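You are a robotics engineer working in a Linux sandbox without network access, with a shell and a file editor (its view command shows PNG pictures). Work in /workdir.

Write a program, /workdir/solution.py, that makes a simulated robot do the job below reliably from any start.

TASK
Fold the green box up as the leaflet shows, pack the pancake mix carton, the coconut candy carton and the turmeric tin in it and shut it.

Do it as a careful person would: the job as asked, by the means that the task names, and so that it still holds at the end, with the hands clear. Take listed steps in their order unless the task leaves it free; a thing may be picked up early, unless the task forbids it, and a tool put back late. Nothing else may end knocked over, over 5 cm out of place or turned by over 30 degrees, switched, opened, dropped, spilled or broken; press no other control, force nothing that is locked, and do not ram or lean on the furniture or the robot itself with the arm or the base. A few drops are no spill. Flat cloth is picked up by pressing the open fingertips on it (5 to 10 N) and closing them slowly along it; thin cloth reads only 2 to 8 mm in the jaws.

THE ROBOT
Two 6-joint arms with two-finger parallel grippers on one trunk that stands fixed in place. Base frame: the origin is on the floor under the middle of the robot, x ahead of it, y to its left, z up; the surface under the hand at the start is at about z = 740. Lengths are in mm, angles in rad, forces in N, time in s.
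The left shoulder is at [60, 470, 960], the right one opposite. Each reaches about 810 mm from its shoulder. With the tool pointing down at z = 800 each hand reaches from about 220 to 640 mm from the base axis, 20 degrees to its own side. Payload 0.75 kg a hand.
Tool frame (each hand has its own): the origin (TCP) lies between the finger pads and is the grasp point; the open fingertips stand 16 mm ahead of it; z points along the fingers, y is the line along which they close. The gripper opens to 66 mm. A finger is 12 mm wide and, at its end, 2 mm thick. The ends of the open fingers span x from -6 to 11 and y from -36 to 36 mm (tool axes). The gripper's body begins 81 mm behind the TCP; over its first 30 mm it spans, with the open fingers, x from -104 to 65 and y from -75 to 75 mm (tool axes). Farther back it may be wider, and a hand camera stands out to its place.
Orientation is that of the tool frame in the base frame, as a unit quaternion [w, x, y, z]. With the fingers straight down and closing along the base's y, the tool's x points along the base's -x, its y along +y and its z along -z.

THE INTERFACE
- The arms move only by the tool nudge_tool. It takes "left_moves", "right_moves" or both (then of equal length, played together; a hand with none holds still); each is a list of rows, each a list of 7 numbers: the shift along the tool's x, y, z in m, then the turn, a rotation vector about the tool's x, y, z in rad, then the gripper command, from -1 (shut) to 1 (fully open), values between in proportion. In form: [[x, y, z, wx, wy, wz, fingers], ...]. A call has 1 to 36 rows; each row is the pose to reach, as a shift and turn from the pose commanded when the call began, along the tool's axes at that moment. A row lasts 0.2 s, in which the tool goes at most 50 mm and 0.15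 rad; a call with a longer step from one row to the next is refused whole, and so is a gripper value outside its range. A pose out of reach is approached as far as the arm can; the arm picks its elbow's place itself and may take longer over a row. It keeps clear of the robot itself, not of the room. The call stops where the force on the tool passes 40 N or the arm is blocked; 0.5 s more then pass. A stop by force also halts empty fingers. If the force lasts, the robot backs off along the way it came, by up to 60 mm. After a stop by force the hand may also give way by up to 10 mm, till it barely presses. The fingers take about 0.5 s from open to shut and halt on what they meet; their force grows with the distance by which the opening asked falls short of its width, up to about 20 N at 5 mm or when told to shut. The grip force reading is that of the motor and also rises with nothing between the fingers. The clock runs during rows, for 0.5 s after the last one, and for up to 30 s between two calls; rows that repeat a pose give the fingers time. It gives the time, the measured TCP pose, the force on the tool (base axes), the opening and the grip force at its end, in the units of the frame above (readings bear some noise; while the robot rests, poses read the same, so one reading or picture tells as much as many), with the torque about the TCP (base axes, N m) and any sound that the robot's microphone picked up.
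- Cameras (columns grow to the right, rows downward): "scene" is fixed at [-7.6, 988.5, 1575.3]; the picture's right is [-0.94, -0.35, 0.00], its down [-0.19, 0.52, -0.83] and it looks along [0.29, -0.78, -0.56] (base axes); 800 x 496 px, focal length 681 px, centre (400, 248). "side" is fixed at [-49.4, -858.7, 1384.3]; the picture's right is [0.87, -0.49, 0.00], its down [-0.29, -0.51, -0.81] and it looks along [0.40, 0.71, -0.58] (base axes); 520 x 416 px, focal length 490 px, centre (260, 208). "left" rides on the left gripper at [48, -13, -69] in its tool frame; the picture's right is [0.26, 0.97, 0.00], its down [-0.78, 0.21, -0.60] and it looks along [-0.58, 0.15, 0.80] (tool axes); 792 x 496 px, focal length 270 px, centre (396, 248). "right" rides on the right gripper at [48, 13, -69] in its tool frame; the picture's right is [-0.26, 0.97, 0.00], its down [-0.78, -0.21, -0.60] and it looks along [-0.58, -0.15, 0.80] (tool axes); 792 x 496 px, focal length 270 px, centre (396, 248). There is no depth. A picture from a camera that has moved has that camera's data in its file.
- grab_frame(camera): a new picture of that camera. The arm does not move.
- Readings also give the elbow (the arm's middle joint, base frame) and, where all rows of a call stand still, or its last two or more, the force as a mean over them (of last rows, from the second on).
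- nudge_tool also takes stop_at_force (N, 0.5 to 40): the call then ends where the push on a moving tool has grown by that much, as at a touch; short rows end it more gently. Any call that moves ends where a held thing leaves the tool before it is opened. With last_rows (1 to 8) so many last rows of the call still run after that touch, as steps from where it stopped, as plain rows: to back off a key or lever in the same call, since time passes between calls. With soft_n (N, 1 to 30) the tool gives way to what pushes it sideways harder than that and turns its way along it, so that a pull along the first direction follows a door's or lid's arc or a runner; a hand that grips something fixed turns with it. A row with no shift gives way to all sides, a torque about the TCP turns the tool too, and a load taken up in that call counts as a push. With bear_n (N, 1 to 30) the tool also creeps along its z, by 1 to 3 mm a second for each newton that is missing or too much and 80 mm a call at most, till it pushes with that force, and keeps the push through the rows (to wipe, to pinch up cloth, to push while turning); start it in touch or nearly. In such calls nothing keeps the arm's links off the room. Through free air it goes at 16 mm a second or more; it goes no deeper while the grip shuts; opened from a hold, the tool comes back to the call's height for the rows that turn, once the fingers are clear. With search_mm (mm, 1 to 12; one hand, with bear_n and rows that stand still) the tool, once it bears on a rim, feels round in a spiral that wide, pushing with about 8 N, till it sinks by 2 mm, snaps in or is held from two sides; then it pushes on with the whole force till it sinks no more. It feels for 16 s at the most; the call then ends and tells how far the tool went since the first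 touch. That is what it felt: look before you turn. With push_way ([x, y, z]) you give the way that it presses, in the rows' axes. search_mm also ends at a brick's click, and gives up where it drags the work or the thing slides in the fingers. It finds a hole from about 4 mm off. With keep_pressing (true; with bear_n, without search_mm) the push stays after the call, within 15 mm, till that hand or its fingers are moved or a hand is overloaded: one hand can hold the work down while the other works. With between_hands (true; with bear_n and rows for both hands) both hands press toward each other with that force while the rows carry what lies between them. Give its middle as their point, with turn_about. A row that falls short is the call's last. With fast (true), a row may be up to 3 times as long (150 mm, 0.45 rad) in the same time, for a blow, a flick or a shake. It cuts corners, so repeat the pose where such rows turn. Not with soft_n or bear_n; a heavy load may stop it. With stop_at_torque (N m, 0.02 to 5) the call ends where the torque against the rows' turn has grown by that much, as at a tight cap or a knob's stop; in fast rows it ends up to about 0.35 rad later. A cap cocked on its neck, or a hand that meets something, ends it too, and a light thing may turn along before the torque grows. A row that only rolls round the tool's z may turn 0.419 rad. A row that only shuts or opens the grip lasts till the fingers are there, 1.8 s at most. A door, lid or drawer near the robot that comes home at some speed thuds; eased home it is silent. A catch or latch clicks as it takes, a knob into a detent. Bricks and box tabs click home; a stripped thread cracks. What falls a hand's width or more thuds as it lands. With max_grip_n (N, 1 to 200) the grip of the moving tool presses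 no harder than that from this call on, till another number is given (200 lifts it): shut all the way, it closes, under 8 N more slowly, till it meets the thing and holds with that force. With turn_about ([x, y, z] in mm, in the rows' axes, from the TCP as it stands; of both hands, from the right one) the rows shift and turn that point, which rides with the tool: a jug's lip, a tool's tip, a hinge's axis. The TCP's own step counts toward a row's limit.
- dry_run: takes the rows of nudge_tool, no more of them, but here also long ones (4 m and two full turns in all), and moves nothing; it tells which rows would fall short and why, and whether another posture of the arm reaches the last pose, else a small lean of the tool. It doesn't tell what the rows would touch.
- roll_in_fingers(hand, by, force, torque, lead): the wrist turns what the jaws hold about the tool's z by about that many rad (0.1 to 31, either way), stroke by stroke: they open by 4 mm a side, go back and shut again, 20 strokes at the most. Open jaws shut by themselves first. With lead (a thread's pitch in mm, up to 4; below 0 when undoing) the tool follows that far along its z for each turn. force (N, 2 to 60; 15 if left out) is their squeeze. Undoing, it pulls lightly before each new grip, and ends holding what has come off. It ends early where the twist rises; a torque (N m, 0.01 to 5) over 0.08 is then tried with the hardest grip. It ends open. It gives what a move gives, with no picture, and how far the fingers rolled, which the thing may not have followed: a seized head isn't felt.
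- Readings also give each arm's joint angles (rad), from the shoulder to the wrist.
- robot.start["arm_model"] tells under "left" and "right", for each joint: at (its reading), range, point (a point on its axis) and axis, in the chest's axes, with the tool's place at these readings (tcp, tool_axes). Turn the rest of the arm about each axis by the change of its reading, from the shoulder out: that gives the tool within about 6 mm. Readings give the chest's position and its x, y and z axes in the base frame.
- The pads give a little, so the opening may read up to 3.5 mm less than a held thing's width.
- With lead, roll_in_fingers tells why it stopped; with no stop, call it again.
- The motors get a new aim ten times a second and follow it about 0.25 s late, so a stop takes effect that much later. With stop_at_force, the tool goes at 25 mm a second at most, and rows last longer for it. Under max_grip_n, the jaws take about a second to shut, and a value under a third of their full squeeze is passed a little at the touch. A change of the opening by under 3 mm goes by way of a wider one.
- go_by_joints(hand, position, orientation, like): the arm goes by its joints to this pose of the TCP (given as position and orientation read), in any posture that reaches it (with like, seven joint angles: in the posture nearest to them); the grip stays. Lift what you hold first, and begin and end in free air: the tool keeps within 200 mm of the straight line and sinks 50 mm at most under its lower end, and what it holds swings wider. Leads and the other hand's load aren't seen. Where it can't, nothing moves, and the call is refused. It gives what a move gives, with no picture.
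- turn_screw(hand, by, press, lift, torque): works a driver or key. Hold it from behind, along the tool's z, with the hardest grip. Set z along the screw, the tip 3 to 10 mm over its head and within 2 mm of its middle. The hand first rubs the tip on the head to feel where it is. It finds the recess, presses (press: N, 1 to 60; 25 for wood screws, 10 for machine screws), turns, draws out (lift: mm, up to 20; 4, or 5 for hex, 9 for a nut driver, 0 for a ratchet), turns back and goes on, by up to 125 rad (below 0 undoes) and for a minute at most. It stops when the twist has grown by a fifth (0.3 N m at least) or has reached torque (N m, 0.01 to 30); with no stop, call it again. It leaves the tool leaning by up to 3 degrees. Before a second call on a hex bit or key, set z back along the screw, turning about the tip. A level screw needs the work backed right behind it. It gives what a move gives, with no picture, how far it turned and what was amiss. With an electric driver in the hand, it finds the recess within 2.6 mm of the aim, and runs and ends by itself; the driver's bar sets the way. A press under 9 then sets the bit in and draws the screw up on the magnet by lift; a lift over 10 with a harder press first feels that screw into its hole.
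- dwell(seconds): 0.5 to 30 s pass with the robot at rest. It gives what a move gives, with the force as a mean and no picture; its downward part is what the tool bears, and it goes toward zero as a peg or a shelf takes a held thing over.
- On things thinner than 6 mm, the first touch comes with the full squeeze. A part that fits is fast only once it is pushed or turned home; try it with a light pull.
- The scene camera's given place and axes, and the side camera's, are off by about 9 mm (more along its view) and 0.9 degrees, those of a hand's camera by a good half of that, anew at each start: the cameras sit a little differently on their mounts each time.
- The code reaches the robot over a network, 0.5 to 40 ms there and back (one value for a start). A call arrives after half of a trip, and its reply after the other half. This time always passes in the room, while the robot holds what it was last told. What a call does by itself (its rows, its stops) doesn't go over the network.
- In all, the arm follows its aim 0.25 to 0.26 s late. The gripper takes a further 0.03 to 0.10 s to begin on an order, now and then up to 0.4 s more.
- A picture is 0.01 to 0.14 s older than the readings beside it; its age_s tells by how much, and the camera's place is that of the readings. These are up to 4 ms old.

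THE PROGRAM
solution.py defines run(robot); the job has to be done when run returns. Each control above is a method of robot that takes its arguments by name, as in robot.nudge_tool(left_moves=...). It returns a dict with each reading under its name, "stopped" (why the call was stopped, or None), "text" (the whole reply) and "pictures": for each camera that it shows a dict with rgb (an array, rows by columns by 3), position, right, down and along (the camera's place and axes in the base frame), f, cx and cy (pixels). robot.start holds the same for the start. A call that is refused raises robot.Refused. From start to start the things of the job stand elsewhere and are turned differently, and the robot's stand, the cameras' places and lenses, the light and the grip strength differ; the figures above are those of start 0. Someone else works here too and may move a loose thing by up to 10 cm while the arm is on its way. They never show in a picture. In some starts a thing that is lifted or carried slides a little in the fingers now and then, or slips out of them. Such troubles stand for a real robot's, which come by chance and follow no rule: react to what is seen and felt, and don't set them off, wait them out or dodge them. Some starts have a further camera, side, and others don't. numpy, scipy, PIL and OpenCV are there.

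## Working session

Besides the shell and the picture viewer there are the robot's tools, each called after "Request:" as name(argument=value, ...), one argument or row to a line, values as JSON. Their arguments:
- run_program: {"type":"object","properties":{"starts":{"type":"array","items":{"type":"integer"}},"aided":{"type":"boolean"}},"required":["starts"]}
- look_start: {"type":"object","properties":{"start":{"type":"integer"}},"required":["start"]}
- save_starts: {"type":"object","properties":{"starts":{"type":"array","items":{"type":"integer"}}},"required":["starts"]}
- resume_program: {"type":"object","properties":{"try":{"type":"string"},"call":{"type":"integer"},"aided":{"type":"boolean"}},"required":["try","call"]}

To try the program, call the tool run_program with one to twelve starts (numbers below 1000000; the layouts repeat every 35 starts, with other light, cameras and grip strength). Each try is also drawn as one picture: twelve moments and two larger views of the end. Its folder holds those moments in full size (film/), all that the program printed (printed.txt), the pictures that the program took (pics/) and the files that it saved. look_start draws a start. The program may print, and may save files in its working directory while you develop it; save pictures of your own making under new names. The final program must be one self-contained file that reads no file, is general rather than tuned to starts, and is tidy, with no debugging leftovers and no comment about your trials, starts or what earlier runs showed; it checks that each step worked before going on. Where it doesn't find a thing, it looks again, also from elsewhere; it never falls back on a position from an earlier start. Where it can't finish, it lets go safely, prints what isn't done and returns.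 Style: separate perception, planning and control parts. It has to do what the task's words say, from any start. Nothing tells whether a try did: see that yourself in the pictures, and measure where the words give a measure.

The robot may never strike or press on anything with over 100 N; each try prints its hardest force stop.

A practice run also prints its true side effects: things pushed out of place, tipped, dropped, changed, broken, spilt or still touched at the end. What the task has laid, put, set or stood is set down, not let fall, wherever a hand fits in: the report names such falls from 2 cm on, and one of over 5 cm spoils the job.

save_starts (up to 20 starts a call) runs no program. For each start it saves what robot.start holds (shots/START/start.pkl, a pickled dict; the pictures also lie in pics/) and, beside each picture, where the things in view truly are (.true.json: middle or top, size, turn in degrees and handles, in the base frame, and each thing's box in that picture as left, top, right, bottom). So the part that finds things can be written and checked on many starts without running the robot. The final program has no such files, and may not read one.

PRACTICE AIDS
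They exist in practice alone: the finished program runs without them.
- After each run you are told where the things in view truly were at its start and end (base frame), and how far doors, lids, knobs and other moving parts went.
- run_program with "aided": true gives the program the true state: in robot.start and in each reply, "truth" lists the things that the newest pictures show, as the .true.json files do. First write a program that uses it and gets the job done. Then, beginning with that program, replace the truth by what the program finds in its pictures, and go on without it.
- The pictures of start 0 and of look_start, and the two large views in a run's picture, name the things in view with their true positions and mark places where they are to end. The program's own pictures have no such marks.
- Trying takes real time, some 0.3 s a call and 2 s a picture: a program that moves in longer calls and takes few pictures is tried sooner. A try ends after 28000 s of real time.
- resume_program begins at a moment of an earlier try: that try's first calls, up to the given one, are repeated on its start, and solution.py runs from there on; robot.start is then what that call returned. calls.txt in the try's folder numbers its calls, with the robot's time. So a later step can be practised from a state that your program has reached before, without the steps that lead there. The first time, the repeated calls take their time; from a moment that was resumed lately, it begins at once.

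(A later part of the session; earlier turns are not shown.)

```bash
cd /workdir; cat src/c_planning.py
```

```text
# =====================================================================================
# PLANNING
# =====================================================================================

OPEN, AJAR = 66.0, 24.0
SCOOP = -11.0
EAR_GRIPPED = -12.0
LID_SET, LID_LIFTED, LID_HELD = 46.0, 75.0, 150.0
PLATFORM_X, PLATFORM_Z = 173.0, 837.0
ROW_TURNS = np.array([0.07, 0.07, 0.08, 0.12, 0.12, 0.13])


class Way:
    """A way point: the tool's true pose, the opening, and the force that a point of the tool exerts."""

    def __init__(self, T, grip=None, push=(0, 0, 0), at=TIP):
        self.T, self.grip, self.push, self.at = T, grip, np.array(push, float), np.array(at, float)

    def shifted(self, shift, push=(0, 0, 0)):
        return Way(pose(shift) @ self.T, self.grip, push, self.at)


class Stance:
    """A hand that works in the plane across a crease, with its fingers closing in that plane.

    Places are given outward from the crease and upward. A tilt turns the hand in the sense of the
    fold; the lean along the crease and the side that the camera is on stay fixed.
    """

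    INNER, MIDDLE, OUTER = -1, 0, 1

    def __init__(self, box, name, along, lean, flip):
        panel = PANELS[name]
        axes = np.array([panel.outward, -panel.axis, Z]).T
        self.frame = box.frames()[panel.parent] @ pose(panel.pivot - along * panel.axis, axes)
        self.name, self.along, self.lean, self.flip = name, along, lean, flip
        rim = np.vstack([PANELS[n].edge_points for n in family(name)]) - panel.pivot
        self.length = (rim @ panel.outward)[np.abs(rim @ panel.axis + along) < 4].max()
        self.rotation = turn(X * rad(lean)) @ np.array([flip * Y, flip * X, -Z]).T
        self.corner = TIP[0] - TIP_HALF * np.sign(np.round(self.rotation[2, 0], 2))

    def on(self, box):
        """The same stance where the box now lies."""
        return Stance(box, self.name, self.along, self.lean, self.flip)

    def edge(self, degrees):
        """Where the underside of the panel's free edge is."""
        return polar(self.length, degrees, CARD / 2)

    def tip(self, finger, width):
        return np.array([self.corner, self.flip * finger * width / 2, 16.0])

    def way(self, finger, out, up, tilt, width=OPEN, push=(0, 0)):
        R, tip = turn(-Y * rad(tilt)) @ self.rotation, self.tip(finger, width)
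        return Way(self.frame @ pose((out, 0, up) - R @ tip, R), width, self.frame[:3, [0, 2]] @ push, tip)

    def place(self, T, finger, width=OPEN):
        """Where a fingertip is, outward and upward, for a tool pose."""
        return apply(inverse(self.frame) @ T, self.tip(finger, width))[[0, 2]]

    def across(self, force):
        return force @ self.frame[:3, [0, 2]]


def polar(radius, degrees, under=0.0):
    """A point of a panel folded by so many degrees, this far under its middle plane."""
    a = rad(degrees)
    return np.array([radius * np.cos(a) + under * np.sin(a), radius * np.sin(a) - under * np.cos(a)])


FINGER_BALLS = np.array([(4, 2, 11, 5), (3.5, 5, 0, 9), (4, 9, -15, 14), (-6, 13, -32, 15), (12, 13, -32, 15),
                         (-12, 14, -54, 17), (17, 14, -54, 17)], float)
BODY_BALLS = np.array([(0, y, -89, 24) for y in (-55, -27, 0, 27, 55)] + [
    (48, -13, -80, 20), (48, 13, -80, 20), (-80, 0, -105, 31), (-45, 0, -118, 27),
    (0, 0, -125, 42), (0, 0, -165, 40), (0, 0, -200, 44)], float)
TIP_BALLS = 6
BODY_CORNERS = np.array([*product((-20, 20), (-75, -38, 0, 38, 75), (-75, -103)), *product((60,), (-25, 25), (-70, -90)),
                         *product((-104, -60), (-22, 22), (-81, -130)), *product((-40, 40), (-40, 40), (-165, -220))], float)


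def hand_balls(T, width):
    """Balls (x, y, z, radius) that cover a hand, from the fingertips back."""
    fingers = np.stack([(FINGER_BALLS + (0, width / 2, 0, 0)) * (1, s, 1, 1) for s in (1, -1)], axis=1)
    balls = np.vstack([fingers.reshape(-1, 4), BODY_BALLS])
    return np.c_[apply(T, balls[:, :3]), balls[:, 3]]


def arm_balls(arm, q, width):
    elbow, wrist, _, T = arm.links(q)
    forearm = wrist + np.linspace(0.15, 1, 6)[:, None] * (elbow - wrist)
    return np.vstack([hand_balls(T, width), np.c_[forearm, np.full(6, 42.0)]])


def card_balls(box, names):
    """Small balls that cover some panels."""
    frames, points = box.frames(), [np.zeros((0, 3))]
    for name in names:
        rim = PANELS[name].edge_points[::2]
        points += [apply(frames[name], rim + share * (rim.mean(axis=0) - rim) + Z * CARD / 2) for share in (0, 0.5)]
    points = np.vstack(points)
    return np.c_[points, np.full(len(points), 2.0)]


def gap(a, b):
    """The least distance between two sets of balls."""
    if not len(a) or not len(b):
        return np.inf
    return (cdist(a[:, :3], b[:, :3]) - a[:, 3:] - b[:, 3]).min()


def room_gap(T):
    """The least distance of a hand, beyond its fingers, from the table and the robot's platform."""
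    corners = apply(T, BODY_CORNERS)
    outside = np.hypot(np.maximum(corners[:, 0] - PLATFORM_X, 0), np.maximum(corners[:, 2] - PLATFORM_Z, 0))
    tip = apply(T, (0, 0, 16))
    return min(corners[:, 2].min() - TABLE_Z - 8, 3 * outside.min() - 12, max(tip[0] - PLATFORM_X - 35, tip[2] - PLATFORM_Z))


def sweep(arm, ways):
    """How awkward some way points are for an arm, and the balls that it sweeps; None if out of reach."""
    cost, q, balls = 0.0, None, []
    for way in ways:
        q, before = arm.joints(way.T, q), q
        if q is None or before is not None and np.abs(q - before).max() > 2:
            return None
        span = np.linalg.norm(arm.links(q)[1] - arm.shoulder)
        margin = np.minimum(q - arm.limits[:, 0], arm.limits[:, 1] - q).min()
        cost = max(cost, (max(span - 555, 0) / 18) ** 2 + max(0.4 - q[4], 0) * 12 + max(0.3 - margin, 0) * 12)
        balls.append(arm_balls(arm, q, OPEN if way.grip is None else way.grip))
    return cost + 2 * tightness(min(room_gap(way.T) for way in ways), 14), np.array(balls)


def tightness(distance, wanted):
    return (max(wanted - distance, 0) / 6) ** 2


def rank(arm, options, avoid=(), count=1):
    """The options (cost, way points, anything) that suit the arm best and keep clear, with cost and swept balls.

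    avoid lists balls, the distance wanted from them and whether the fingertips may touch them.
    """
    best = []
    for cost, ways, option in sorted(options, key=lambda o: o[0]):
        limit = best[-1][0] if len(best) == count else 40.0
        if cost >= limit:
            break
        swept = sweep(arm, ways)
        if swept and cost + swept[0] < limit:
            cost, balls = cost + swept[0], swept[1]
            for obstacle, wanted, touching in avoid:
                if cost < limit:
                    cost += tightness(gap(balls[:, TIP_BALLS * touching:].reshape(-1, 4), obstacle), wanted)
            if cost < limit:
                best = sorted(best + [(cost, option, balls.reshape(-1, 4))], key=lambda o: o[0])[:count]
    return best


def best_of(plans, what):
    """Of plans (cost, ...), the cheapest, without its cost."""
    if not plans:
        raise Failed(f"no arm posture was found for {what}")
    plan = min(plans, key=lambda p: p[0])
    print("  plan", what, round(plan[0], 1))  # DEBUG
    return plan[1:]


def looking_pose(side, x, y, z, ahead, inward, roll):
    """A hand's pose for a picture: its fingers lean ahead and inward, and its camera is rolled inward."""
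    along = unit((ahead, -inward * side, -1))
    toward = np.array([-np.cos(roll), np.sin(roll) * side, 0])
    toward = unit(toward - along * (toward @ along))
    return pose((x, y * side, z), np.array([toward, np.cross(along, toward), along]).T)


HIGH_LOOKS = [(380, 300, 980, 0.6, 0.0, 0.0), (330, 360, 980, 0.12, 0.0, 0.0)]
INNER_LOOKS = [(330, 40, 860, 0.3, 0.5, 1.2), (440, 50, 825, 0.5, 0.5, 2.2), (310, 20, 825, 0.1, 0.7, -0.4),
               (400, 70, 815, 0.2, 0.3, -1.3)]
OUTER_LOOKS = [(400, 300, 835, 0.0, 0.1, 1.5), (440, 310, 815, 0.4, -0.1, 1.9), (350, 280, 820, -0.1, 0.7, 1.2),
               (320, 290, 880, 0.3, 0.6, 0.5)]


def plan_route(arm, start, end, width, obstacles):
    """Joint angles that lead from start to end around some balls, and the least distance on the way."""
    def distance(q):
        balls = arm_balls(arm, q, width)
        return min(gap(balls, obstacles), room_gap(arm.tool(q)) + 10, (balls[:, 2] - balls[:, 3]).min() - TABLE_Z - 12)

    def aside(q, rise, back):
        T = arm.tool(q)
        return arm.joints(pose(rise * Z + back * unit((arm.shoulder - T[:3, 3]) * (1, 1, 0))) @ T, q)

    wanted = min(28.0, distance(start) - 1, distance(end) - 1)
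    best = (-np.inf, None)
    for rise, back in sorted(product((0, 45, 90, 150, 220), (0, 50, 110, 190)), key=sum):
        corners = [start, aside(start, rise, back), aside(end, rise, back), end]
        corners = [q for q in corners if q is not None]
        path = [a + (b - a) * share for a, b in zip(corners, corners[1:]) if np.abs(b - a).max() > 1e-4
                for share in np.linspace(0, 1, int(np.abs((b - a) / ROW_TURNS).max()) + 2)[1:]] or [end]
        least = min(map(distance, path))
        if least >= wanted:
            return path, np.inf
        best = max(best, (least, path), key=lambda b: b[0])
    return best[::-1]


def leaning(arm, point, tilt, heading=0.0, spin=0.0):
    """A tool orientation that leans toward the arm's shoulder, or by heading degrees beside it."""
    toward = turn(Z * rad(heading)) @ unit((arm.shoulder - point) * (1, 1, 0))
    upright = np.array([toward, np.cross(-Z, toward), -Z]).T
    return turn(np.cross(Z, toward) * rad(tilt)) @ upright @ turn(Z * rad(spin))


def fingertips(point, R, width=0.0):
    """The way point that sets the lowest corner of the fingertips on a point."""
    corners = TIP + np.array([(x, y, 0) for x in (-TIP_HALF, 0, TIP_HALF) for y in (-width / 2 - 1, 0, width / 2 + 1)])
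    heights = corners @ R[2]
    tip = corners[heights < heights.min() + 0.3].mean(axis=0)
    return Way(pose(point - R @ tip, R), width, at=tip)


def pin_options(arm, spots, shift=(0, 0, 0)):
    """Ways in which the shut fingertips may press on one of the spots (cost, point), and drag it by a shift."""
    options = []
    for (cost, point), tilt, heading, spin in product(spots, (10, 20, 30, 40, 48), (-50, -25, 0, 25, 50), (0, 90, -90)):
        way = fingertips(point, leaning(arm, point, tilt, heading, spin))
        ways = [way, way.shifted(shift)] if np.any(shift) else [way]
        options.append((cost + (tilt / 30) ** 2 + abs(heading) / 60 + abs(spin) / 200, ways, way))
    return options


def family(name):
    return [n for n in PANELS if Box.hangs_on(n, name)]


def standing_balls(box, without=()):
    """Balls on the panels that do not lie flat."""
    return card_balls(box, [n for n, T in box.frames().items() if T[2, 2] < 0.985 and n not in without])


def holding_way(stance, angle, up, inward=0.0):
    """The outer finger, told to shut, bears on the edge of a panel at some degrees, with its tip so high."""
    way = stance.way(stance.OUTER, stance.edge(angle)[0] + 5 - inward, up, SCOOP, push=polar(-2, angle))
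    return Way(way.T, 0.0, way.push, way.at)


def edge_way(stance, angle, radius, above, width):
    """The same hold on a panel's edge, but with the hand turning along with the panel."""
    way = stance.way(stance.OUTER, *polar(radius, angle, -above), SCOOP + angle, width, polar(-2, angle))
    return Way(way.T, 0.0, way.push, way.at)


def over_ways(stance, angles):
    """The outer fingertip pushes a raised panel over through some angles."""
    return [stance.way(stance.OUTER, *polar(stance.length - 10, a, CARD / 2), SCOOP / 2, AJAR, polar(5, a + 90))
            for a in angles]


def plan_fold(arms, box, name, final, obstacles):
    """Which hand folds a panel over, its stance and tilt, and how the other holds the panel's parent down."""
    standing = standing_balls(box, family(name))
    moving = np.vstack([card_balls(box.folded({name: rad(a)}), family(name)) for a in np.linspace(45, final, 4)])
    plans = []
    for worker in HANDS:
        options = []
        for along, lean, flip in product((-78, -40, 0, 40, 78), range(-40, 41, 10), (1, -1)):
            if abs(along) > 40 and "side" not in name:
                continue
            stance = Stance(box, name, along, lean, flip)
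            ways = [stance.way(stance.OUTER, stance.length + 8, up, SCOOP) for up in (-CARD / 2, 60)]
            ways += over_ways(stance, (90, final))
            options.append(((lean / 18) ** 2 + abs(along) / 150, ways, stance))
        for cost, stance, swept in rank(arms[worker], options, [(standing, 8, 0), (obstacles, 15, 0)], 8):
            spots = [((v / 12) ** 2 + (out + 70) ** 2 / 700, apply(stance.frame, (out, v, CARD / 2)))
                     for out in (-75, -90, -105, -120) for v in (-15, 0, 15)]
            avoid = [(swept, 16, 0), (moving, 10, 0), (standing, 10, 0), (obstacles, 15, 0)]
            for more, pin, _ in rank(arms[other(worker)], pin_options(arms[other(worker)], spots), avoid):
                plans.append((cost + more, worker, stance, pin))
    return best_of(plans, "the " + name)


def plan_pin(arm, box, spots, avoid):
    """How a hand best presses on one of some spots of the flat blank, the first of them for choice."""
    spots = [(k / 2, apply(box.place, (x, y, CARD))) for k, (x, y) in enumerate(spots)]
    return best_of(rank(arm, pin_options(arm, spots), avoid), "holding the box")[0]


def plan_precrease(arms, box, name, obstacles):
    """The right hand's stance at the far end of the blank, to fold it up about the back wall's or the lid's crease."""
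    options = [(abs(lean) / 15 + abs(along) / 40, [holding_way(stance, a, stance.edge(a)[1]) for a in (0, 40)], stance)
               for along, lean, flip in product((0, -40, 40), range(-30, 31, 10), (1, -1))
               for stance in [Stance(box, name, along, lean, flip)]]
    return best_of(rank(arms["right"], options, [(obstacles, 8, 0)]), "lifting the lid")


def ear_ways(box, name, lean, flip, angles, width=0.0):
    """The fingers hold an ear from above, leaning toward its crease, while it stands at some angles.

    The wrist cannot roll all the way with it, so they stand askew of an ear that points far outward.
    """
    panel, ways = PANELS[name], []
    upward = np.sign(panel.pivot[0]) * X
    along = -np.cos(rad(lean)) * upward + np.sin(rad(lean)) * panel.outward
    R = np.array([np.cross(flip * Z, along), flip * Z, along]).T
    grasp = panel.pivot + 45 * panel.outward + 4 * upward
    for a in angles:
        side = np.interp(a, (angles[0], angles[0] + 40), (min(box.angles[panel.parent], rad(93)), rad(90)))
        frame = box.folded({name: rad(a), panel.parent: side}).frames()[name]
        askew = turn(panel.axis * rad(max(EAR_GRIPPED - a, 0))) @ R
        ways.append(Way(frame @ pose(grasp - askew @ TIP, askew), width))
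    return ways


def plan_ears(arms, box, end, obstacles):
    """For the two ears at one end: the hand that folds them, its hold on each, and the other hand's on the floor."""
    worker, toward = ("left", 1) if end == "front" else ("right", -1)
    holds, swept = {}, []
    for name in (f"{side} {end} ear" for side in ("near", "far")):
        angles = np.linspace(np.degrees(box.angles[name]), 160, 8)
        options = [(abs(lean - 6) / 10, ear_ways(box, name, lean, flip, angles), (lean, flip))
                   for lean, flip in product((-6, 0, 6, 12, 18), (1, -1))]
        holds[name], balls = best_of(rank(arms[worker], options, [(obstacles, 15, 0)]), "the " + name)
        swept.append(balls)
    spots = [((y / 70) ** 2, apply(box.place, (0, toward * y, CARD))) for y in (20, 45, 70, 120)]
    avoid = [(np.vstack(swept), 25, 0), (standing_balls(box), 10, 0), (obstacles, 15, 0)]
    pin = best_of(rank(arms[other(worker)], pin_options(arms[other(worker)], spots), avoid), "holding the box")[0]
    return worker, holds, pin


def wall_point(front, curl, radius):
    """A point on the inner wall's outer face, with the front wall and the two creases above it at some degrees."""
    return (polar(-TOP_HINGE - HALF_DEPTH, front) + polar(TOP_HINGE - INNER_HINGE, front + min(0.85 * curl, 90))
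            + polar(radius, front + curl, CARD / 2))


def rolling_ways(stance, front, curl):
    """From under the inner wall's edge, one fingertip rolls it over while the other brings the front wall up."""
    edge = wall_point(front, curl, 51)
    low = max(edge[1] - 19, 5)
    ways = [stance.way(stance.INNER, edge[0] + out, low, -45, 0.0) for out in (10, (low - edge[1]) / 3)]
    for a, b, width in ((10, 62, 10), (25, 75, 36), (42, 85, 44), (60, 90, 44)):
        if a > front + 5:
            ways.append(stance.way(stance.INNER, *wall_point(a, b, 31), -45, width))
    for a, b, radius in ((78, 98, 36), (90, 110, 30), (90, 135, 27), (90, 160, 24), (90, 180, 22)):
        inner, outer = wall_point(a, b, 31), polar(radius, a, CARD / 2)
        span = outer - inner
        ways.append(stance.way(stance.INNER, *inner, np.degrees(np.arctan2(span[1], span[0])), np.linalg.norm(span)))
    return ways


def plan_front(arms, box, obstacles):
    """The left hand's stance at the front wall, and the right hand's hold on the floor."""
    standing, options = standing_balls(box, family("front")), []
    for lean, flip in product(range(-30, 31, 10), (1, -1)):
        stance = Stance(box, "front", 0, lean, flip)
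        ways = [stance.way(stance.OUTER, 118, 0, SCOOP)] + rolling_ways(stance, 0, 40)
        options.append((abs(lean) / 15, ways, stance))
    stance, swept = best_of(rank(arms["left"], options, [(standing, 5, 0), (obstacles, 15, 0)]), "the front wall")
    spots = [((y / 70) ** 2, apply(box.place, (0, y, CARD))) for y in (0, 20, 45, 70)]
    avoid = [(swept, 20, 0), (standing, 10, 0), (obstacles, 15, 0)]
    return stance, best_of(rank(arms["right"], pin_options(arms["right"], spots), avoid), "holding the box")[0]


def good_balls(name, place):
    good = GOODS[name]
    grid = [(x, y, good.size[2] / 2) for x in np.linspace(-1, 1, 6) * (good.size[0] / 2 - 10)
            for y in np.linspace(-1, 1, 3) * (good.size[1] / 2 - 10)]
    return np.c_[apply(place, grid), np.full(len(grid), 14.0)]


def grasp_in_good(name, spin, lean):
    """The tool's pose in a good's frame: across its width, leaning along its length."""
    R = turn(Z * rad(spin)) @ turn(Y * rad(lean)) @ np.diag([-1.0, 1, -1])
    return pose(Z * (4 + 5 * abs(np.sin(rad(lean)))) - R @ TIP, R)


def plan_carry(arms, name, place, berth, obstacles, walls):
    """The hand that carries a good to a berth, its hold on it, and how the good then lies."""
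    good, plans = GOODS[name], []
    for hand in HANDS:
        options = []
        for spin, lean, half in product(range(0, 360, 15 if good.round else 180), (0, 12, -12, 24, -24, 35, -35), (0, 180)):
            hold = grasp_in_good(name, spin, lean)
            end = berth @ pose(rotation=turn(Z * rad(half - spin)))
            ways = [Way(pose(Z * up) @ place @ hold, OPEN) for up in (0, 60)]
            ends = [Way(pose(Z * up) @ end @ hold, good.size[1] + 6) for up in (65, 0)]
            between = [Way(blend(ways[1].T, ends[0].T, share), good.size[1]) for share in (0.33, 0.67)]
            cost = (lean / 20) ** 2 + apart(ways[1].T, ends[0].T)[1] / 3
            options.append((cost, ways + between + ends, (hand, hold, end)))
        plans += [(cost, *option) for cost, option, _ in rank(arms[hand], options, [(obstacles, 8, 0), (walls, 0, 0)])]
    return best_of(plans, "carrying the " + name)


def leaflet_balls(leaflet):
    """Balls just behind the face of the leaflet, which leans back from its foot."""
    up = unit((193, 0, 265))
    points = [s * up + y * Y + 22 * np.cross(Y, up) for s in range(5, 330, 28) for y in range(-196, 197, 28)]
    return np.c_[apply(leaflet, points), np.full(len(points), 24.0)]


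def clear_of_leaflet(box, place, leaflet, margin):
    """The place, drawn toward the robot as far as it takes to keep the box some way off the leaflet."""
    card = card_balls(Box(place, box.angles), PANELS)[:, :3]
    x, y, z = apply(inverse(leaflet), card).T
    excess = (x - 0.73 * z + margin)[np.abs(y) < 210 + margin]
    return pose(-X * max(excess.max(initial=0), 0)) @ place


def in_the_way(name, place, box, target):
    """Whether a good lies where the blank slides on its way to the target, or where the hands work around it."""
    balls = good_balls(name, place)
    x, y = np.abs(apply(inverse(target), balls[:, :3])[:, 0]), apply(inverse(target), balls[:, :3])[:, 1]
    crowding = (x < 195) & (y > -270) & (y < 405) | (x < 100) & (y > -385) & (y < 0)
    slid = [card_balls(Box(blend(box.place, target, share)), PANELS) for share in np.linspace(0.25, 1, 4)]
    return crowding.any() or gap(balls, np.vstack(slid)) < 3


def free_spot(name, place, box, target, table, obstacles):
    """The nearest place out of the way where a good finds room on the table."""
    side, half = np.sign(place[1, 3]), GOODS[name].size[:2] / 2 + 18
    spots = [on_table(x, side * y, 0) for x in range(260, 561, 20) for y in range(400, 581, 20)]
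    blank = card_balls(box, PANELS)
    for spot in sorted(spots, key=lambda spot: apart(spot, place)[0]):
        under = table[np.all(np.abs(GRID - spot[:2, 3]) < half, axis=2)]
        balls = good_balls(name, spot)
        if (under > 0.4).mean() > 0.97 and gap(balls, obstacles) > 40 and gap(balls, blank) > 12 \
                and not in_the_way(name, spot, box, target):
            return spot
    raise Failed(f"there is no room to set the {name} aside")


def plan_drag(arms, box, place, table_edge, obstacles):
    """Where each hand presses on the blank's middle line to slide it to a place: the spots and the way points."""
    avoid, plans = [(obstacles, 15, 0), (standing_balls(box), 10, 0)], {}
    for hand, choices in (("left", (-140, -70, 0)), ("right", (120, 200, 290))):
        found = []
        for k, y in enumerate(choices):
            start, end = (apply(T, (0, y, CARD)) for T in (box.place, place))
            if min(start[0], end[0]) > table_edge + 20 and not (found and found[-1][0] < k):
                found += [(cost + k, y, way) for cost, way, _ in rank(arms[hand], pin_options(arms[hand], [(0, start)], end - start), avoid)]
        plans[hand] = best_of(found, "sliding the blank")
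    return plans


def wall_hold(box, depth, width, across=False):
    """The upright left hand at the middle of the double front wall, with its fingertips so far below the top."""
    R = np.array([-Y, -X, -Z] if across else [X, -Y, -Z]).T
    return Way(box.place @ pose((0, -93.2 + 2.5 * across, WALL + CARD - depth) - R @ TIP, R), width)


def lid_point(angle, radius, under=CARD / 2):
    """A point on the lid's outer face, with the back wall and then the lid folded by so many degrees in all."""
    return polar(WALL, min(angle, 90)) + polar(radius, angle, under)


def flap_point(angle, flap, radius, under=CARD / 2):
    return lid_point(angle, FLAP_HINGE - LID_HINGE, 0) + polar(radius, angle + flap, under)


def spanning(stance, inner, outer, push=(0, 0)):
    """The way point that sets the two fingertips on two points."""
    span = outer - inner
    return stance.way(stance.INNER, *inner, np.degrees(np.arctan2(span[1], span[0])), np.linalg.norm(span), push)


def lifting_ways(stance, flap, angles, width=0.0):
    """The fingers hold the flap and carry the lid up through some angles."""
    return [stance.way(stance.MIDDLE, *(flap_point(a, flap - a / 5, 24, 0) - polar(a / 30, a)),
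                       a + flap - a / 5 - 90, width) for a in angles]


def pushing_ways(stance, angles):
    """The shut fingers push the lid over from behind: first at its corner, then farther in."""
    ways = []
    for a in angles:
        tip = lid_point(a, np.interp(a, (72, 115), (158, 125)), 3.5)
        if a < 72:
            tip = lid_point(a, FLAP_HINGE - LID_HINGE, 3.5) - polar(25, 72)
        ways.append(stance.way(stance.INNER, *tip, -45, 0.0, polar(2, a + 90)))
    return ways


def bracing_ways(stance):
    """One fingertip slides down the lid toward its hinge, and the other gets behind the back wall."""
    ways = [stance.way(stance.INNER, *lid_point(LID_HELD, s), -40, width, polar(300 / s, LID_HELD + 90))
            for s, width in ((100, 30.0), (70, OPEN), (52, OPEN))]
    return ways


def tucking_ways(stance):
    """One fingertip holds the lid down while the other folds the flap in and leads it behind the front wall."""
    return [spanning(stance, flap_point(a, flap, radius), lid_point(a, 160), (push, 0)) for a, flap, radius, push in (
        (135, 50, 33, 0), (150, 55, 33, 0), (158, 62, 33, 0), (159, 85, 33, 3), (159, 108, 33, 7),
        (166, 108, 32, 7), (171, 106, 22, 7))]


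def plan_lid(arms, box, obstacles):
    """The right hand's stances for lifting and for pushing the lid, and the left hand's hold on the box meanwhile."""
    flap, stances, swept = np.degrees(box.angles["flap"]), [], []
    for path in (lambda s: lifting_ways(s, flap, (0, 40, LID_LIFTED)),
                 lambda s: pushing_ways(s, (25, 60, 90, 125, LID_HELD)) + bracing_ways(s)):
        options = [(abs(lean) / 20, path(stance), stance) for lean, flip in product(range(-30, 31, 10), (1, -1))
                   for stance in [Stance(box, "back", 0, lean, flip)]]
        stance, balls = best_of(rank(arms["right"], options, [(obstacles, 15, 0)]), "raising the lid")
        stances.append(stance)
    lid = np.vstack([card_balls(box.folded({"back": rad(90), "lid": rad(a)}), family("lid")) for a in (0, 20, 40)])
    avoid = [(lid, 20, 0), (standing_balls(box, family("back")), 5, 0), (obstacles, 15, 0)]
    return *stances, plan_carton_pin(arms, box, avoid)


def plan_carton_pin(arms, box, avoid):
    """How the left hand holds the packed box down by the carton in it."""
    carton = GOODS["pancake mix carton"]
    spots = [((x / 50) ** 2, apply(box.place @ carton.berth, (x, 0, carton.size[2]))) for x in (-45, -25, 0)]
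    return best_of(rank(arms["left"], pin_options(arms["left"], spots), avoid), "holding the box")[0]


def plan_tuck(arms, box, obstacles):
    options = [(abs(lean) / 15, tucking_ways(stance), stance) for lean, flip in product(range(-30, 31, 10), (1, -1))
               for stance in [Stance(box, "back", 0, lean, flip)]]
    return best_of(rank(arms["left"], options, [(obstacles, 15, 0)]), "tucking the flap in")[0]
```

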